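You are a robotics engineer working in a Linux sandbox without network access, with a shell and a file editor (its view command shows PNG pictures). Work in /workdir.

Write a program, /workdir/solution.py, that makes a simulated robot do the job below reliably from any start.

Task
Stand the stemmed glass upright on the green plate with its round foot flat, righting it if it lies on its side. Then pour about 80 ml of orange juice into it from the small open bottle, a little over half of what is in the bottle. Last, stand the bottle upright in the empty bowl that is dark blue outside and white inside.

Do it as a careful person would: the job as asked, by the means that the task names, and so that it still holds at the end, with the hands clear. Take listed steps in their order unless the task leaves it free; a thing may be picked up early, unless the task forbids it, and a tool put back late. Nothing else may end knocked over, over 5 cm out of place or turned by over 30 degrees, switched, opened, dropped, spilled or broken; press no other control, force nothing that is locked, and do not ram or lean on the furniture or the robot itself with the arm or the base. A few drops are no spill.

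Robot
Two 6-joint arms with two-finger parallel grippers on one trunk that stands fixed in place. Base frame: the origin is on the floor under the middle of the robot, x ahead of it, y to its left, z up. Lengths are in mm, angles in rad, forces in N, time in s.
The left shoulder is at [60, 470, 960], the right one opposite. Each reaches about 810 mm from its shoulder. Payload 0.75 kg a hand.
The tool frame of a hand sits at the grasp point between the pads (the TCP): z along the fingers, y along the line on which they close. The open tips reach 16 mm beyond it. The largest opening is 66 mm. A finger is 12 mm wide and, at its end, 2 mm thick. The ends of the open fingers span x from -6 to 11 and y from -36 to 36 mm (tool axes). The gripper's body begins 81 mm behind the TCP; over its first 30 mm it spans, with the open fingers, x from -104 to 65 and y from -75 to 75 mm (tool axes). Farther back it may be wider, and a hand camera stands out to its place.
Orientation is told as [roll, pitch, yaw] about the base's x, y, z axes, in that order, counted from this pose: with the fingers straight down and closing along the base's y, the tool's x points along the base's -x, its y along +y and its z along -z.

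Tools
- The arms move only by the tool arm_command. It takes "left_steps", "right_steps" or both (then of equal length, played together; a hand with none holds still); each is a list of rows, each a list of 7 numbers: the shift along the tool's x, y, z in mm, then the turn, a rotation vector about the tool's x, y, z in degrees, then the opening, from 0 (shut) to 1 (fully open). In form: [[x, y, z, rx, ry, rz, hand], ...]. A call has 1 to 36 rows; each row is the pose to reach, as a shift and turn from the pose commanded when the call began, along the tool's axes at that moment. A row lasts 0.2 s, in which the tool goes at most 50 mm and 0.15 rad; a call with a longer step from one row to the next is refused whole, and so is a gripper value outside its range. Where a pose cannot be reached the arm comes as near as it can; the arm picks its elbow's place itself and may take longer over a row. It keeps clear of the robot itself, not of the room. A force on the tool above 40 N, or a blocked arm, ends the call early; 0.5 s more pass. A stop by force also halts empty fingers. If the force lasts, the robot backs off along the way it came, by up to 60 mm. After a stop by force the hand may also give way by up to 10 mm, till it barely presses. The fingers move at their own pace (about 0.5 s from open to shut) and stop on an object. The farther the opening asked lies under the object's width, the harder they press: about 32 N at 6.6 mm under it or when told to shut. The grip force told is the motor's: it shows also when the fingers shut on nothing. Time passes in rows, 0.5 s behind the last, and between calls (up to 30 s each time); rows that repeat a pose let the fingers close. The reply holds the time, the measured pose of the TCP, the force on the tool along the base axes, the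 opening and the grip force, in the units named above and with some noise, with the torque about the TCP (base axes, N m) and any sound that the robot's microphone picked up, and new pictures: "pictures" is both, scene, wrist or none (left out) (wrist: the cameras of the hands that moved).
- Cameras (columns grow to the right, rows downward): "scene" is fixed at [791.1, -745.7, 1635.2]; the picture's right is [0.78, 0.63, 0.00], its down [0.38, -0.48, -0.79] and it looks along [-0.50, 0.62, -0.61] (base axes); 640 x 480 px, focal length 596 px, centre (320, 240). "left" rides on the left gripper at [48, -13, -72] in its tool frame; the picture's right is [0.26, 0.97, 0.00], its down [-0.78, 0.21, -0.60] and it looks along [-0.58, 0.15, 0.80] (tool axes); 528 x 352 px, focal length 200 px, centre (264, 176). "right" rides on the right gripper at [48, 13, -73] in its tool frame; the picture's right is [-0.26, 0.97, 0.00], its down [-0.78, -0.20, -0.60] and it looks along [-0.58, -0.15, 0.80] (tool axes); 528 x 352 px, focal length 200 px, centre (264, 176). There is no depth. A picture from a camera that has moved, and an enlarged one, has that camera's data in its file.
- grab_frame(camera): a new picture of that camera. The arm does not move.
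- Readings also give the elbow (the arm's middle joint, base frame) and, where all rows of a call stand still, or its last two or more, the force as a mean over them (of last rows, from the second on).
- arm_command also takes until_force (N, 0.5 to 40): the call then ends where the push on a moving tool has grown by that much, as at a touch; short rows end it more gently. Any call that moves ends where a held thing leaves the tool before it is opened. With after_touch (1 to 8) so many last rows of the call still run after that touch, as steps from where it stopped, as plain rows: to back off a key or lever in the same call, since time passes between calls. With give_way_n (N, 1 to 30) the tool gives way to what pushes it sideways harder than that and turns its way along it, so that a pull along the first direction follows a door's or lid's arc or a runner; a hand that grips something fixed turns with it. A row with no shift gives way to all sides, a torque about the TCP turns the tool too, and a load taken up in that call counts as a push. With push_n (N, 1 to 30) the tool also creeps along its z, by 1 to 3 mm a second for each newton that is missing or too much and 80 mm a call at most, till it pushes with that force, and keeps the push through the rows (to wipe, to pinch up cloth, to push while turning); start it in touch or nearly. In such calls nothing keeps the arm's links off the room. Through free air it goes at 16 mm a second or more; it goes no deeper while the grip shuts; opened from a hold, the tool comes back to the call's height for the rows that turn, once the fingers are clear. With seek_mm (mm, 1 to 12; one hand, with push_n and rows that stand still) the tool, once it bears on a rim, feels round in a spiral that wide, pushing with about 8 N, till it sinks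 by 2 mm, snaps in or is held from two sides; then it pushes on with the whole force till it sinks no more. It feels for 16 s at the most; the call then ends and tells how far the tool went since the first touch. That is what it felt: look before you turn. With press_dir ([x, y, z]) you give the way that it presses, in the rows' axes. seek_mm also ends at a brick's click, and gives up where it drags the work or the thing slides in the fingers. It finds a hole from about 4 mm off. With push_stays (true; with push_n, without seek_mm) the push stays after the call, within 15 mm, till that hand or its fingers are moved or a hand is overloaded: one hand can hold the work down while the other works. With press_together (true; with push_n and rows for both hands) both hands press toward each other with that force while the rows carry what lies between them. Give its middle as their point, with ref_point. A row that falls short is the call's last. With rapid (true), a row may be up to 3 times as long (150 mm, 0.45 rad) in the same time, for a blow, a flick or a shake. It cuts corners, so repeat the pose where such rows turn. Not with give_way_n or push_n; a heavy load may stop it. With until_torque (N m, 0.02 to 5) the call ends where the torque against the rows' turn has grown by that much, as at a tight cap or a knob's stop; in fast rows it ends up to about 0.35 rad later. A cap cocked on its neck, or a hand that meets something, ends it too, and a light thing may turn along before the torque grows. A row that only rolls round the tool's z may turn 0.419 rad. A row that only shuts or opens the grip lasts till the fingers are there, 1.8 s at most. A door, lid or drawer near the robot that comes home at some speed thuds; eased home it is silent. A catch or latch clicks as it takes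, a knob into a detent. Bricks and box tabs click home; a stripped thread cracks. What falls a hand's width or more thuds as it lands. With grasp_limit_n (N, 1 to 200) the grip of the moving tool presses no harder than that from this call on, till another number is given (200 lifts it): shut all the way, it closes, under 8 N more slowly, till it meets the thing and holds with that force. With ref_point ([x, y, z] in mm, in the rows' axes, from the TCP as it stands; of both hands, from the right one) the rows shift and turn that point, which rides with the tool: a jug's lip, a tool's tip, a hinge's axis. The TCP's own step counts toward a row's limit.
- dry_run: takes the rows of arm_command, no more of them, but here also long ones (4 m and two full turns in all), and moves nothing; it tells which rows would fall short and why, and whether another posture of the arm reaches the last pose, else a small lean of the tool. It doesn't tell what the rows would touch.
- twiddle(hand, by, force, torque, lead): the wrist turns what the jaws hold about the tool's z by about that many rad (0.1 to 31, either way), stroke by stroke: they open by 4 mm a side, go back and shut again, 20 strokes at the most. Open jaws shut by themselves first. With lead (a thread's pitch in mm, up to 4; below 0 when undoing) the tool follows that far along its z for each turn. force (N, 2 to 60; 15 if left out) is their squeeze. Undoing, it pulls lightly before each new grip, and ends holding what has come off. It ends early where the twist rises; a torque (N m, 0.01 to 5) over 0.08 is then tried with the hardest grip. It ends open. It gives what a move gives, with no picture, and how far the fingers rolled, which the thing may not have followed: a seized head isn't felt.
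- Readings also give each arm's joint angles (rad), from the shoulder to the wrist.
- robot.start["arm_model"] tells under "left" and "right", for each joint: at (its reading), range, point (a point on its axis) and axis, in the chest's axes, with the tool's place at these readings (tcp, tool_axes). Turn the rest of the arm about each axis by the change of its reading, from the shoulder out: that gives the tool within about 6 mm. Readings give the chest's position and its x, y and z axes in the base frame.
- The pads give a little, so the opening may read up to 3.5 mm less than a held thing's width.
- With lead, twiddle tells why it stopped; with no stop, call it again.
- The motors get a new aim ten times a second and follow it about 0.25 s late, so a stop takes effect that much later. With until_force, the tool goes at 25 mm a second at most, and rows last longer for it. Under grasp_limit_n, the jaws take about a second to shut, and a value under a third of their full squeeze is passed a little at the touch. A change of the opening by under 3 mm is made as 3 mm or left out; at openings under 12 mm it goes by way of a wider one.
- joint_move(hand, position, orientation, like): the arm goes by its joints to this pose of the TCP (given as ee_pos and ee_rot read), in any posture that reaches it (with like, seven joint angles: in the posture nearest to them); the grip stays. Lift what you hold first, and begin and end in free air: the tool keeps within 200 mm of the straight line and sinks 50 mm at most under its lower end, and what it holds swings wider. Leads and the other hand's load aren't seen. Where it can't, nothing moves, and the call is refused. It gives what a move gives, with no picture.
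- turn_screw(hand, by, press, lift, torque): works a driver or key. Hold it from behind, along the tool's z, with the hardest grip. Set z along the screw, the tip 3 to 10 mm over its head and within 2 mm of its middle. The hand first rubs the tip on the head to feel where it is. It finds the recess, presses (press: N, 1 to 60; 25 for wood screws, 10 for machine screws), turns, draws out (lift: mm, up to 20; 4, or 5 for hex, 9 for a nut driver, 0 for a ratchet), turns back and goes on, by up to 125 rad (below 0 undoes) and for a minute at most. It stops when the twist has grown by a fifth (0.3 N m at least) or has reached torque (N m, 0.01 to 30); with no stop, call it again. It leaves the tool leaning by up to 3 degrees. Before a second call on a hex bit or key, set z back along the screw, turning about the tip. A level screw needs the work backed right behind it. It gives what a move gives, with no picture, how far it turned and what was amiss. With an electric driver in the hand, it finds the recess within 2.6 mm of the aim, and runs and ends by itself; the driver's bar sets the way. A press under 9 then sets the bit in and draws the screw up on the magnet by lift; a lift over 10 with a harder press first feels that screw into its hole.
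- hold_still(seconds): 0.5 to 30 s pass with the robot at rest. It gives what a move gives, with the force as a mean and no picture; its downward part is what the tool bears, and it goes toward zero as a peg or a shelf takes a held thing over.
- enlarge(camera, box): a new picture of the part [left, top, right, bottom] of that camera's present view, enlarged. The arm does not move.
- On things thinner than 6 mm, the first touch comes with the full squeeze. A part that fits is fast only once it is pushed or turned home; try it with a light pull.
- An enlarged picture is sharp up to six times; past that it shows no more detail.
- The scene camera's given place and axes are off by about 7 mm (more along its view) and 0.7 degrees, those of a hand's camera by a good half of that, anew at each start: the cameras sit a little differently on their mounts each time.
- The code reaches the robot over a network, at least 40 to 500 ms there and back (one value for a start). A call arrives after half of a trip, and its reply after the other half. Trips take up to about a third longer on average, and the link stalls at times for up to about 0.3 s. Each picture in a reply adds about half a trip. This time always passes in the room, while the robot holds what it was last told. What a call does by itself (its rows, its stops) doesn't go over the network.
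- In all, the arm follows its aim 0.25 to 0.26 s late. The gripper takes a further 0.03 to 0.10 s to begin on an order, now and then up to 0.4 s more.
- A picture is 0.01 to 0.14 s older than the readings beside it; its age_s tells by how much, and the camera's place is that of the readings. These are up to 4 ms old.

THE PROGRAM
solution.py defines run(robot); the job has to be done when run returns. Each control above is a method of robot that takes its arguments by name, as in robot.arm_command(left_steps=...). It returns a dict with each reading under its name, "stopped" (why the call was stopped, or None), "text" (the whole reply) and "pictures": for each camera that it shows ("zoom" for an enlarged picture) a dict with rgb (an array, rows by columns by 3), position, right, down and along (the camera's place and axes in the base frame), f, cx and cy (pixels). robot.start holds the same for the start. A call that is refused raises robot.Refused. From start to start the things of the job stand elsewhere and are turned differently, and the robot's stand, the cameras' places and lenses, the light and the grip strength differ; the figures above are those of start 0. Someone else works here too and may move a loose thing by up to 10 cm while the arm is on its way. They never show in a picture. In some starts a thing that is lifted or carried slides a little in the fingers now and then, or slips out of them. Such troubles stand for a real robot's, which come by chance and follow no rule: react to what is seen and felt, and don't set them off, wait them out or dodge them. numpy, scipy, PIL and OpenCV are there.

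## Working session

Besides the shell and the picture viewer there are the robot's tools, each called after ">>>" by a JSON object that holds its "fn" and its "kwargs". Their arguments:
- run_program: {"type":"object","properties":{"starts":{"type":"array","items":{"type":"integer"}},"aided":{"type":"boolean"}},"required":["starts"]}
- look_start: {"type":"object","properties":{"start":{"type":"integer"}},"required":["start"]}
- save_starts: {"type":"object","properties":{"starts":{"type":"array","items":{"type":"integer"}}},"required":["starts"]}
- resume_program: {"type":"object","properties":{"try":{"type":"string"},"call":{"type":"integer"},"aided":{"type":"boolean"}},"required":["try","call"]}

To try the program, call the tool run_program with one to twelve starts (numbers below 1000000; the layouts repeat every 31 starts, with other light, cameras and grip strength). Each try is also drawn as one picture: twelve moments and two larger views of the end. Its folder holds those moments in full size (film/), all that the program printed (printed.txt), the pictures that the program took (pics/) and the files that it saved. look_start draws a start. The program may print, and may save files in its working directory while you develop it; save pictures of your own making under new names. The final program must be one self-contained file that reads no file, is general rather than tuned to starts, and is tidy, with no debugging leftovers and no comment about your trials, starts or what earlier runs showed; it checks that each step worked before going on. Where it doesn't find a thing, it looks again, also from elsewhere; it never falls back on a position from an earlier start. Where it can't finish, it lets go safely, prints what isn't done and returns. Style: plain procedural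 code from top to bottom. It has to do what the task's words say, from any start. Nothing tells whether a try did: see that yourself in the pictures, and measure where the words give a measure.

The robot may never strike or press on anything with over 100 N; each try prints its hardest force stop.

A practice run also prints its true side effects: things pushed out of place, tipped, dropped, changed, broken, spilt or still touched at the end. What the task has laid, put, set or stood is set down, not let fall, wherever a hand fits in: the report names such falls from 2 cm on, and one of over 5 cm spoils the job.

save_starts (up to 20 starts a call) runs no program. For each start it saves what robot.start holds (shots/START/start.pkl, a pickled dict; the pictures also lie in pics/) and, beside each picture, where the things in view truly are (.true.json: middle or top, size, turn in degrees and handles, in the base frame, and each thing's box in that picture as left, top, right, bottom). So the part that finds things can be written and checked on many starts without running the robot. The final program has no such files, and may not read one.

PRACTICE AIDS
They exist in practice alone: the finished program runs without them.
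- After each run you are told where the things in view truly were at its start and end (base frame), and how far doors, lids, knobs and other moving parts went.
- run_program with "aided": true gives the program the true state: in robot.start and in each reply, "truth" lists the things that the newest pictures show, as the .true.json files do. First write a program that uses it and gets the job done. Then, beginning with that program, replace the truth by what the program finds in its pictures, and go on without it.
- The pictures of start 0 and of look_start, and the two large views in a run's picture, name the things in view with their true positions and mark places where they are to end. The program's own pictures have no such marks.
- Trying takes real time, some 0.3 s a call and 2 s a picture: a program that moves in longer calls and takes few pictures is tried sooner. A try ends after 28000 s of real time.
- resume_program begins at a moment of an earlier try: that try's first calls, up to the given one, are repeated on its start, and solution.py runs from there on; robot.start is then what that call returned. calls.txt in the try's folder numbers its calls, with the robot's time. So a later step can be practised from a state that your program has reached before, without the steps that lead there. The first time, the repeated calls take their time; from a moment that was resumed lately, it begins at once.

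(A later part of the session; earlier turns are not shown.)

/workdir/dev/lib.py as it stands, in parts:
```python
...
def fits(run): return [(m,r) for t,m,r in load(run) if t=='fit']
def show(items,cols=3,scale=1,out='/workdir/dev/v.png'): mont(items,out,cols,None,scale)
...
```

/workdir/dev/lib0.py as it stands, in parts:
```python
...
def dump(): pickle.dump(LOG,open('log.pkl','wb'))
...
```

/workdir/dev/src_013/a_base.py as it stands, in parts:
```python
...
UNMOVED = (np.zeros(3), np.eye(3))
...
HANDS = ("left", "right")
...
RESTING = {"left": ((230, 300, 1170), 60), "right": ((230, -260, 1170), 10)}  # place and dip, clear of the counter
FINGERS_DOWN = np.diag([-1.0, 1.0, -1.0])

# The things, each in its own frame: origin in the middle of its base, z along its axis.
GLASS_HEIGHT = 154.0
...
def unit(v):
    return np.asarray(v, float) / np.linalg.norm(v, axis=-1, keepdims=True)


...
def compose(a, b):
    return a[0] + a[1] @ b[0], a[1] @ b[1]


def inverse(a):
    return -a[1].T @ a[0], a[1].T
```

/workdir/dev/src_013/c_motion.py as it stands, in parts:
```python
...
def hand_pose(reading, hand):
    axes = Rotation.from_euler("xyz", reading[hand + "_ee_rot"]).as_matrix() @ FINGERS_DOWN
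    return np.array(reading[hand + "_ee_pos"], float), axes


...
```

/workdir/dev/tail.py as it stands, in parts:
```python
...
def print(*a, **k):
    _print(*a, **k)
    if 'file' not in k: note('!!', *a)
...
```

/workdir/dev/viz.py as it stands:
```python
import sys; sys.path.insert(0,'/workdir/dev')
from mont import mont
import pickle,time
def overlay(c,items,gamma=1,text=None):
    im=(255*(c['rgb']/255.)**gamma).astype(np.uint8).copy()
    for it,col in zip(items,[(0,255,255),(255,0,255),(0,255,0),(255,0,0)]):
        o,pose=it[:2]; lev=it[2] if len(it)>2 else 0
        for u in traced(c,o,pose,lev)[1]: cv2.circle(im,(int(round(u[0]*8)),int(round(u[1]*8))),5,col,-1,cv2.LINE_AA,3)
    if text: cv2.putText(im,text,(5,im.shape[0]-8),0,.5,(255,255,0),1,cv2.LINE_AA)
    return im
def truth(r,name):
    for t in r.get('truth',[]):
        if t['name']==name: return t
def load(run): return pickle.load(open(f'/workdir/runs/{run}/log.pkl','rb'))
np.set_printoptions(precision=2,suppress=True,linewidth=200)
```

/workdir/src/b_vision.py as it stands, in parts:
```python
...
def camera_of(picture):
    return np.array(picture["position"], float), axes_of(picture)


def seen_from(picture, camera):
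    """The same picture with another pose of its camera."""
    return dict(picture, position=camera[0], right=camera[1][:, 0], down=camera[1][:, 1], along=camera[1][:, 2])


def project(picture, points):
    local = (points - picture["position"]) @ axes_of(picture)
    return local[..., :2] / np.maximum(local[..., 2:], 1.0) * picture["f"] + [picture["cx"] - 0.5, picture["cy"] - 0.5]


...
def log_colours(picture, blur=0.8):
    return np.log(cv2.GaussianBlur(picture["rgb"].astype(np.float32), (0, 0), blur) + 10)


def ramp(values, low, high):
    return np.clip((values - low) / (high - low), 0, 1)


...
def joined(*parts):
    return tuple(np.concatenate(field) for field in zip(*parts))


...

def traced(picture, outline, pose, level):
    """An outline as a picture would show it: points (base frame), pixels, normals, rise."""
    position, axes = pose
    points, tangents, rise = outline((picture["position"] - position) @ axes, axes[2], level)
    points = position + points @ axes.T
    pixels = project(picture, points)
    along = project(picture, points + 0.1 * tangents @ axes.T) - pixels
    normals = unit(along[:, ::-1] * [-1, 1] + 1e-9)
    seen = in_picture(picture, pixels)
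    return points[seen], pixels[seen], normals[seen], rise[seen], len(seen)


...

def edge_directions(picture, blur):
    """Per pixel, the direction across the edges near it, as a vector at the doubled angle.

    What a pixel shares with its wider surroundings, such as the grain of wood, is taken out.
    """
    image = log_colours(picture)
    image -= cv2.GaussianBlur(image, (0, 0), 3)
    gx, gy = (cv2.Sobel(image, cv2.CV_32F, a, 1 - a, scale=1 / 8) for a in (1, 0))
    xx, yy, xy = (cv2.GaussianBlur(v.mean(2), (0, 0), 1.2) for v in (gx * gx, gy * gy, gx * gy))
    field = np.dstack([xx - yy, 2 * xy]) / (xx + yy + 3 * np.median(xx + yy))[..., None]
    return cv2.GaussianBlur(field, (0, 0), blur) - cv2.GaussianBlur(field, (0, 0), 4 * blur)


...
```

```bash
cd /workdir; cat > dev/t.py <<'EOF'
exec(open('/workdir/dev/lib.py').read())
for run,vs in (('012_start0',(18,19)),('013_start2',(17,18,20,21,22)),('013_start4',(17,18))):
    L=load(run); st=L[0][2]
    print({k:st['pictures']['right'][k] for k in ('f','cx','cy')}, compose(inverse(hand_pose(st,'right')),camera_of(st['pictures']['right'])))
    for i,(t,m,r) in enumerate(L):
        if t=='fit' and m['v'] in vs:
            p=m['picture']; rd=[x[2] for x in L[:i] if x[0]!='fit' and 'right_joint angles' in x[2]][-1]
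            c=compose(inverse(hand_pose(rd,'right')),camera_of(p))
            print(run,m['v'],L[i-1][1].get('box'),p['f'],p['cx'],p['cy'],c[0],c[1][:,2],np.array(p['along']))
print(L[i-1][0],[x[2]['text'] for x in L if x[0]!='fit' and x[1].get('_name')=='enlarge'][12])
EOF
python dev/t.py
```

```text
{'f': 200.5, 'cx': 264.0, 'cy': 176.0} (array([ 48.89,  12.2 , -72.61]), array([[-0.26, -0.78, -0.58],
       [ 0.97, -0.21, -0.15],
       [-0.  , -0.6 ,  0.8 ]]))
012_start0 18 [160, 0, 414, 237] 297.8 229.8 261.4 [ 48.5   13.07 -73.55] [-0.58 -0.15  0.8 ] [0.65 0.55 0.53]
012_start0 19 [155, 0, 424, 263] 268.4 229.9 235.6 [ 48.13  12.8  -73.4 ] [-0.58 -0.15  0.8 ] [0.57 0.62 0.53]
{'f': 200.5, 'cx': 264.0, 'cy': 176.0} (array([ 49.16,  13.2 , -72.63]), array([[-0.26, -0.78, -0.58],
       [ 0.97, -0.21, -0.15],
       [-0.  , -0.6 ,  0.8 ]]))
013_start2 17 [148, 0, 411, 238] 296.6 241.1 260.3 [ 48.54  13.75 -72.38] [-0.58 -0.16  0.8 ] [0.65 0.54 0.54]
013_start2 18 [154, 0, 416, 260] 271.5 235.6 238.3 [ 47.93  13.48 -72.43] [-0.58 -0.15  0.8 ] [0.58 0.62 0.53]
013_start2 20 [149, 0, 410, 238] 296.6 241.1 260.3 [ 48.4   13.74 -72.23] [-0.58 -0.16  0.8 ] [0.64 0.55 0.54]
013_start2 21 [135, 0, 413, 255] 276.8 250.2 242.9 [ 48.11  13.65 -72.27] [-0.58 -0.15  0.8 ] [0.69 0.53 0.5 ]
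013_start2 22 [128, 9, 435, 307] 236.9 243.3 197.3 [ 48.06  13.46 -72.35] [-0.58 -0.15  0.8 ] [0.67 0.5  0.54]
{'f': 200.5, 'cx': 264.0, 'cy': 176.0} (array([ 47.91,  13.56, -72.49]), array([[-0.26, -0.78, -0.58],
       [ 0.97, -0.21, -0.15],
       [-0.  , -0.6 ,  0.8 ]]))
013_start4 17 [152, 0, 413, 238] 296.6 236.6 260.3 [ 48.63  13.61 -71.86] [-0.58 -0.15  0.8 ] [0.65 0.55 0.53]
013_start4 18 [149, 0, 414, 261] 270.5 240.4 237.4 [ 48.01  12.84 -71.49] [-0.58 -0.16  0.8 ] [0.57 0.55 0.61]
withdraw<put_back 1.55 times; it has an f, cx and cy of its own
```

```bash
cd /workdir; cat > dev/t.py <<'EOF'
exec(open('/workdir/dev/lib.py').read())
ims=[]
for run,vs in (('012_start0',(18,)),('013_start4',(17,18)),('013_start2',(17,21,22))):
    F={m['v']:(m,r) for m,r in fits(run)}
    for v in vs: ims.append(F[v][0]['picture']['rgb'][::-1,::-1].copy())
show(ims,3,0.9)
EOF
python dev/t.py
```

```text
(no output)
```

View /workdir/dev/v.png

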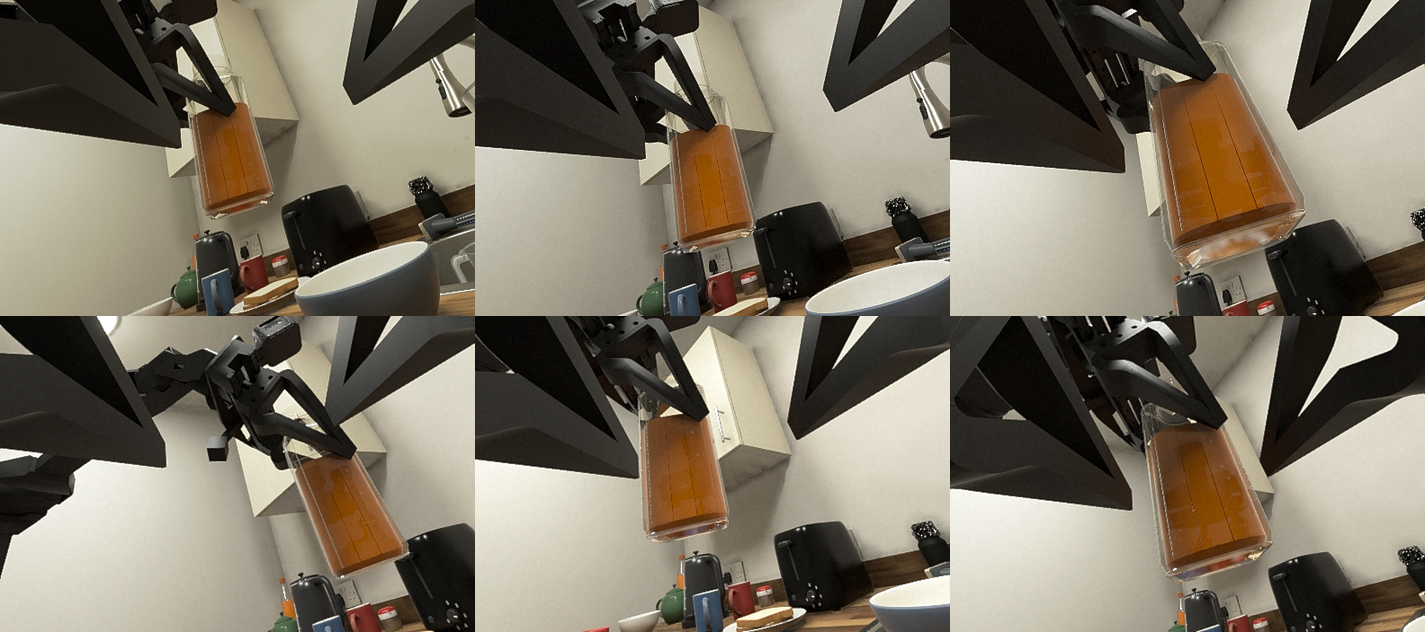

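```bash
cd /workdir; cat > dev/t.py <<'EOF'
exec(open('/workdir/dev/lib.py').read())
ims=[]
for s in (0,2,4):
    st=pickle.load(open(f'shots/{s}/start.pkl','rb'))
    for h in HANDS: ims.append((255*(st['pictures'][h]['rgb']/255)**.7).astype(np.uint8))
show(ims[0::2]+ims[1::2],3,0.9)
EOF
python dev/t.py
```

```text
(no output)
```

View /workdir/dev/v.png

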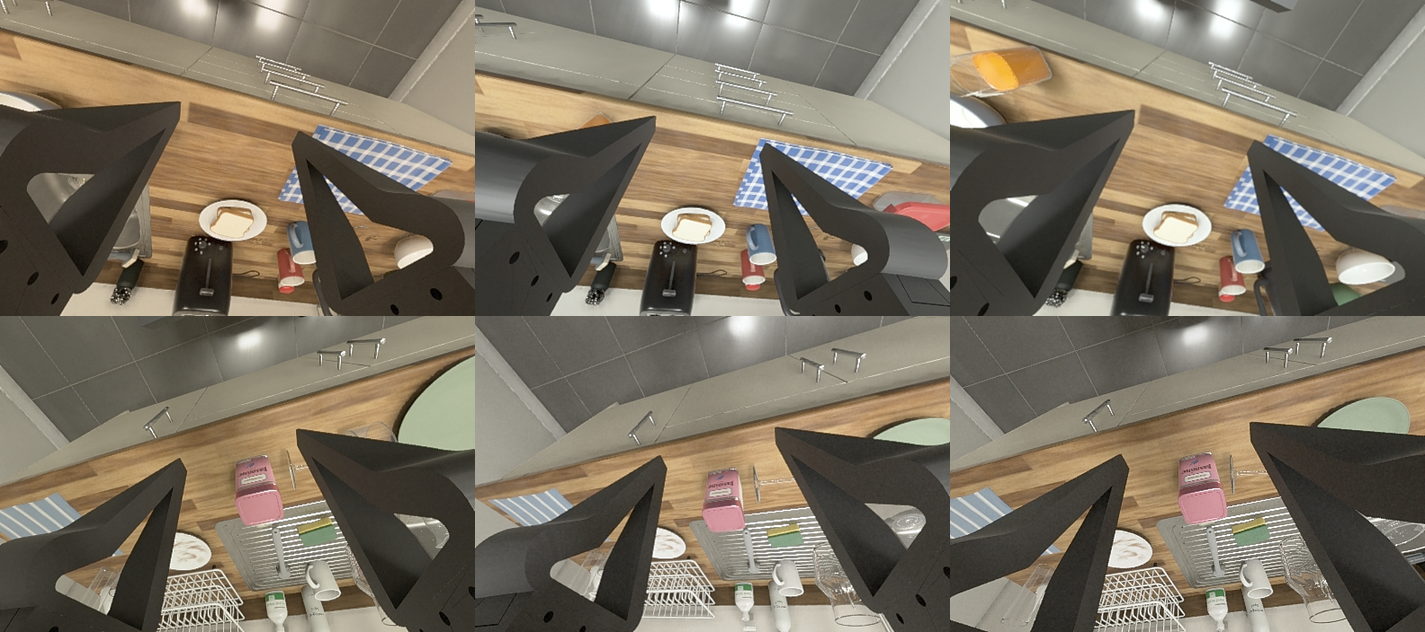

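```bash
cd /workdir; cat > dev/t.py <<'EOF'
exec(open('/workdir/dev/lib.py').read())
from scipy.optimize import least_squares
from scipy.ndimage import distance_transform_edt as edt
import os
P=[]
for s in range(39):
    if not os.path.exists(f'shots/{s}/start.pkl'): continue
    st=pickle.load(open(f'shots/{s}/start.pkl','rb'))
    for h in HANDS:
        p=st['pictures'][h]; p=seen_from(p,compose(inverse(hand_pose(st,h)),camera_of(p)))
        r=cv2.GaussianBlur(p['rgb'][...,0].astype(np.float32),(0,0),.7); dark=r<75
        P.append((p,(edt(~dark)-edt(dark)+np.where(dark,.5,-.5)).astype(np.float32),h,s))
def corners(g): return np.array([(g[0],g[1],-20),(g[2],g[3],16),(g[4],g[5],16),(g[6],g[7],-15)])
def pts(g):
    c=corners(g); t=np.linspace(.05,.95,8)[:,None]
    a=np.vstack([c[0]+t*(c[1]-c[0]),c[1]+t[2:6]*(c[2]-c[1]),c[2]+t*(c[3]-c[2])]); return np.vstack([a,a*[1,-1,1]])
from scipy.ndimage import map_coordinates
def res1(g,m,p,D):
    u=project(p,pts(g)+m); return map_coordinates(D,u[:,::-1].T,order=1,mode='nearest')
def res(x):
    g=x[:8]; M=x[8:].reshape(-1,3)
    return np.concatenate([np.concatenate([res1(g,m,p,D),m/4*.5]) for (p,D,h,s),m in zip(P,M)]+[[(g[1]-33)*1,(g[3]-33)*10]])
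n=len(P); sp=np.zeros((n*43+2,8+3*n)); sp[:,:8]=1
for i in range(n): sp[i*43:i*43+43,8+3*i:11+3*i]=1
x=np.r_[-14,33,-5,33,6,35,17,45,np.zeros(3*n)]
for fs in (5,1): x=least_squares(res,x,jac_sparsity=sp,loss='soft_l1' if fs>2 else 'cauchy',f_scale=fs,diff_step=None,max_nfev=60).x
print(corners(x[:8])); M=x[8:].reshape(-1,3); print(M[0::2].mean(0),M[1::2].mean(0),M.std(0),np.abs(M).max(0),np.median(np.abs(res(x))))
for i in range(10): print(P[i][3],P[i][2],M[i])
pickle.dump((x,[(h,s) for p,D,h,s in P]),open('dev/mounts.pkl','wb'))
ims=[]
for i in (4,5,9):
    im=P[i][0]['rgb'].copy()
    for u in project(P[i][0],pts(x[:8])+M[i]): cv2.circle(im,tuple(u.round().astype(int)),1,(0,255,255),-1)
    ims.append(im[80:260,100:440])
show(ims,3,1.3)
EOF
time python dev/t.py
```

```text
[[-11.45  35.91 -20.  ]
 [ -0.31  33.31  16.  ]
 [  9.61  33.59  16.  ]
 [ 18.66  39.41 -15.  ]]
[-1.24 -0.01 -0.21] [-0.33  0.72 -0.22] [2.65 2.56 2.2 ] [6.57 7.75 6.08] 0.5114003121852875
0 left [0.38 0.95 2.24]
0 right [-4.94 -0.54  0.95]
1 left [-0.17 -1.47 -6.08]
1 right [-0.34  0.85 -0.78]
2 left [-0.71  7.75  2.32]
2 right [-4.85  2.87  2.52]
3 left [-1.72  0.13  1.88]
3 right [-2.13 -0.44  1.34]
4 left [-2.27  3.75 -1.12]
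4 right [ 0.48  0.72 -4.66]
real	0m5.142s
user	0m5.102s
sys	0m0.184s
```

View /workdir/dev/v.png

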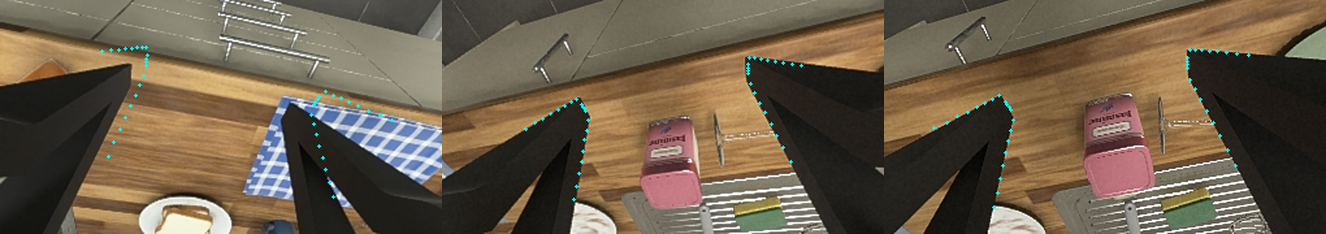

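```bash
cd /workdir; python - <<'EOF'
s=open('src/b_vision.py').read()
def rep(a,b):
    global s
    assert s.count(a)==1,a
    s=s.replace(a,b)
rep('''def traced(picture''','''def fingers_outline(eye, up, level):
    """The ends of the open fingers as their hand's camera sees them, in the tool's frame."""
    parts = []
    for corners in (FINGER_END, FINGER_END * [1, -1, 1]):
        for a, b, count in zip(corners, corners[1:], (16, 8, 16)):
            parts.append((np.linspace(a, b, count + 2)[1:-1], np.tile(unit(b - a), (count, 1)), np.zeros(count)))
    return joined(*parts)


def traced(picture''')
rep('''def edge_directions(''','''def true_mount(picture, tool):
    """A hand camera's pose on its tool, put right by where it shows the ends of the open fingers."""
    mount = compose(inverse(tool), camera_of(picture))
    red = log_colours(picture)[..., 0]
    darkness = ramp(red - np.percentile(red, 20), 0.7, 0.4).astype(np.float32)
    spread = (4, 4, 4, 0.1, 0.1, 0.1, 1)
    fingers, _, match = fit_outline(seen_from(picture, mount), darkness, fingers_outline, UNMOVED, spread, 8, faint=0.08)
    return compose(inverse(fingers), mount) if match > 0.55 else mount


def edge_directions(''')
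open('src/b_vision.py','w').write(s)
s=open('src/a_base.py').read()
rep('''FINGERS_DOWN = np.diag([-1.0, 1.0, -1.0])
''','''FINGERS_DOWN = np.diag([-1.0, 1.0, -1.0])
FINGER_END = np.array([(-12.0, 35.9, -20), (-0.9, 33.3, 16), (9.0, 33.6, 16), (18.1, 39.4, -15)])  # its corners, tool frame
''')
open('src/a_base.py','w').write(s)
EOF
cat > dev/t.py <<'EOF'
exec(open('/workdir/dev/lib.py').read())
x,names=pickle.load(open('dev/mounts.pkl','rb')); M=x[8:].reshape(-1,3)
_f=fit_outline; ms=[]; E=[]
def fit_outline(*a,**k):
    r=_f(*a,**k); ms.append(r[2]); return r
for (h,s),m in zip(names,M):
    st=pickle.load(open(f'shots/{s}/start.pkl','rb')); p=st['pictures'][h]
    e=compose(inverse(hand_pose(st,h)),camera_of(p))[0]-true_mount(p,hand_pose(st,h))[0]; E.append(e)
    if np.abs(e-m-[.6,0,0]).max()>1.2 or ms[-1]<.7: print(s,h,e,m,round(ms[-1],2))
E=np.array(E); print(E[0::2].mean(0),E[1::2].mean(0),E.std(0),np.percentile(ms,[0,10,50]))
EOF
python dev/t.py
```

```text
1 left [ 0.67 -1.48 -7.42] [-0.17 -1.47 -6.08] 0.85
2 left [-11.03   0.86   8.43] [-0.71  7.75  2.32] 0.87
4 right [ 1.36  0.72 -5.89] [ 0.48  0.72 -4.66] 0.89
5 right [-7.97  2.36  7.73] [-6.57  2.3   2.49] 0.91
6 right [-4.24  0.61  4.41] [-4.16  0.74  2.19] 0.92
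8 left [ 0.11 -2.51 -0.86] [-0.66 -2.39  0.42] 0.89
8 right [ 3.08  4.68 -3.88] [ 2.12  4.69 -2.15] 0.89
9 left [ 2.24  0.01 -4.6 ] [ 1.08 -0.08 -2.03] 0.83
10 left [-0.54 -0.04  3.01] [-0.65 -0.24  1.3 ] 0.85
10 right [-6.79  1.29  3.69] [-1.83  0.37  5.51] 0.81
11 left [ 3.09 -2.66 -7.56] [ 1.7  -2.74 -4.58] 0.86
11 right [4.32 2.77 1.37] [3.91 2.87 0.15] 0.79
17 left [-6.25  2.13  6.17] [-4.83  0.77  1.  ] 0.88
18 right [-0.62  0.35  3.84] [-0.67  0.35  2.53] 0.86
19 left [ 4.48 -3.   -7.15] [ 2.39 -2.52 -1.32] 0.79
19 right [ 1.23 -1.16 -6.66] [ 0.16 -1.15 -4.84] 0.86
20 left [ 2.62 -0.28 -8.94] [-0.15 -1.29 -3.13] 0.88
21 left [ 3.83 -1.1  -5.23] [ 2.5  -1.25 -1.79] 0.84
21 right [ 4.39  4.84 -1.66] [3.31 4.87 0.14] 0.83
22 right [ 2.41  3.88 -4.31] [ 1.13  3.89 -1.77] 0.91
23 left [-0.29  5.5  -1.68] [-1.01  5.76  0.1 ] 0.86
25 left [ 4.21 -3.09 -3.89] [ 2.76 -2.98 -0.24] 0.75
26 right [ 1.67 -2.51 -6.13] [ 0.76 -2.62 -4.77] 0.89
27 left [-5.51 -1.25 -0.33] [-6.1  -1.15  0.9 ] 0.79
29 left [-5.22  1.22 -4.82] [-6.41  1.38 -1.15] 0.79
29 right [ 1.63 -1.32 -4.76] [ 0.35 -1.35 -2.15] 0.86
33 right [ 2.86  4.36 -2.67] [ 2.18  4.31 -1.33] 0.76
34 right [ 1.63  3.82 -5.86] [ 0.07  4.   -1.75] 0.79
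36 left [-0.74 -1.88  4.14] [-0.07 -1.57  1.39] 0.87
37 right [3.07 0.8  6.47] [3.38 0.38 2.92] 0.82
38 left [ 2.67 -0.24 -3.6 ] [ 1.67 -0.25 -1.85] 0.85
[-0.85 -0.19 -0.87] [ 0.14  0.77 -0.6 ] [3.23 2.41 3.61] [0.71 0.79 0.86]
```

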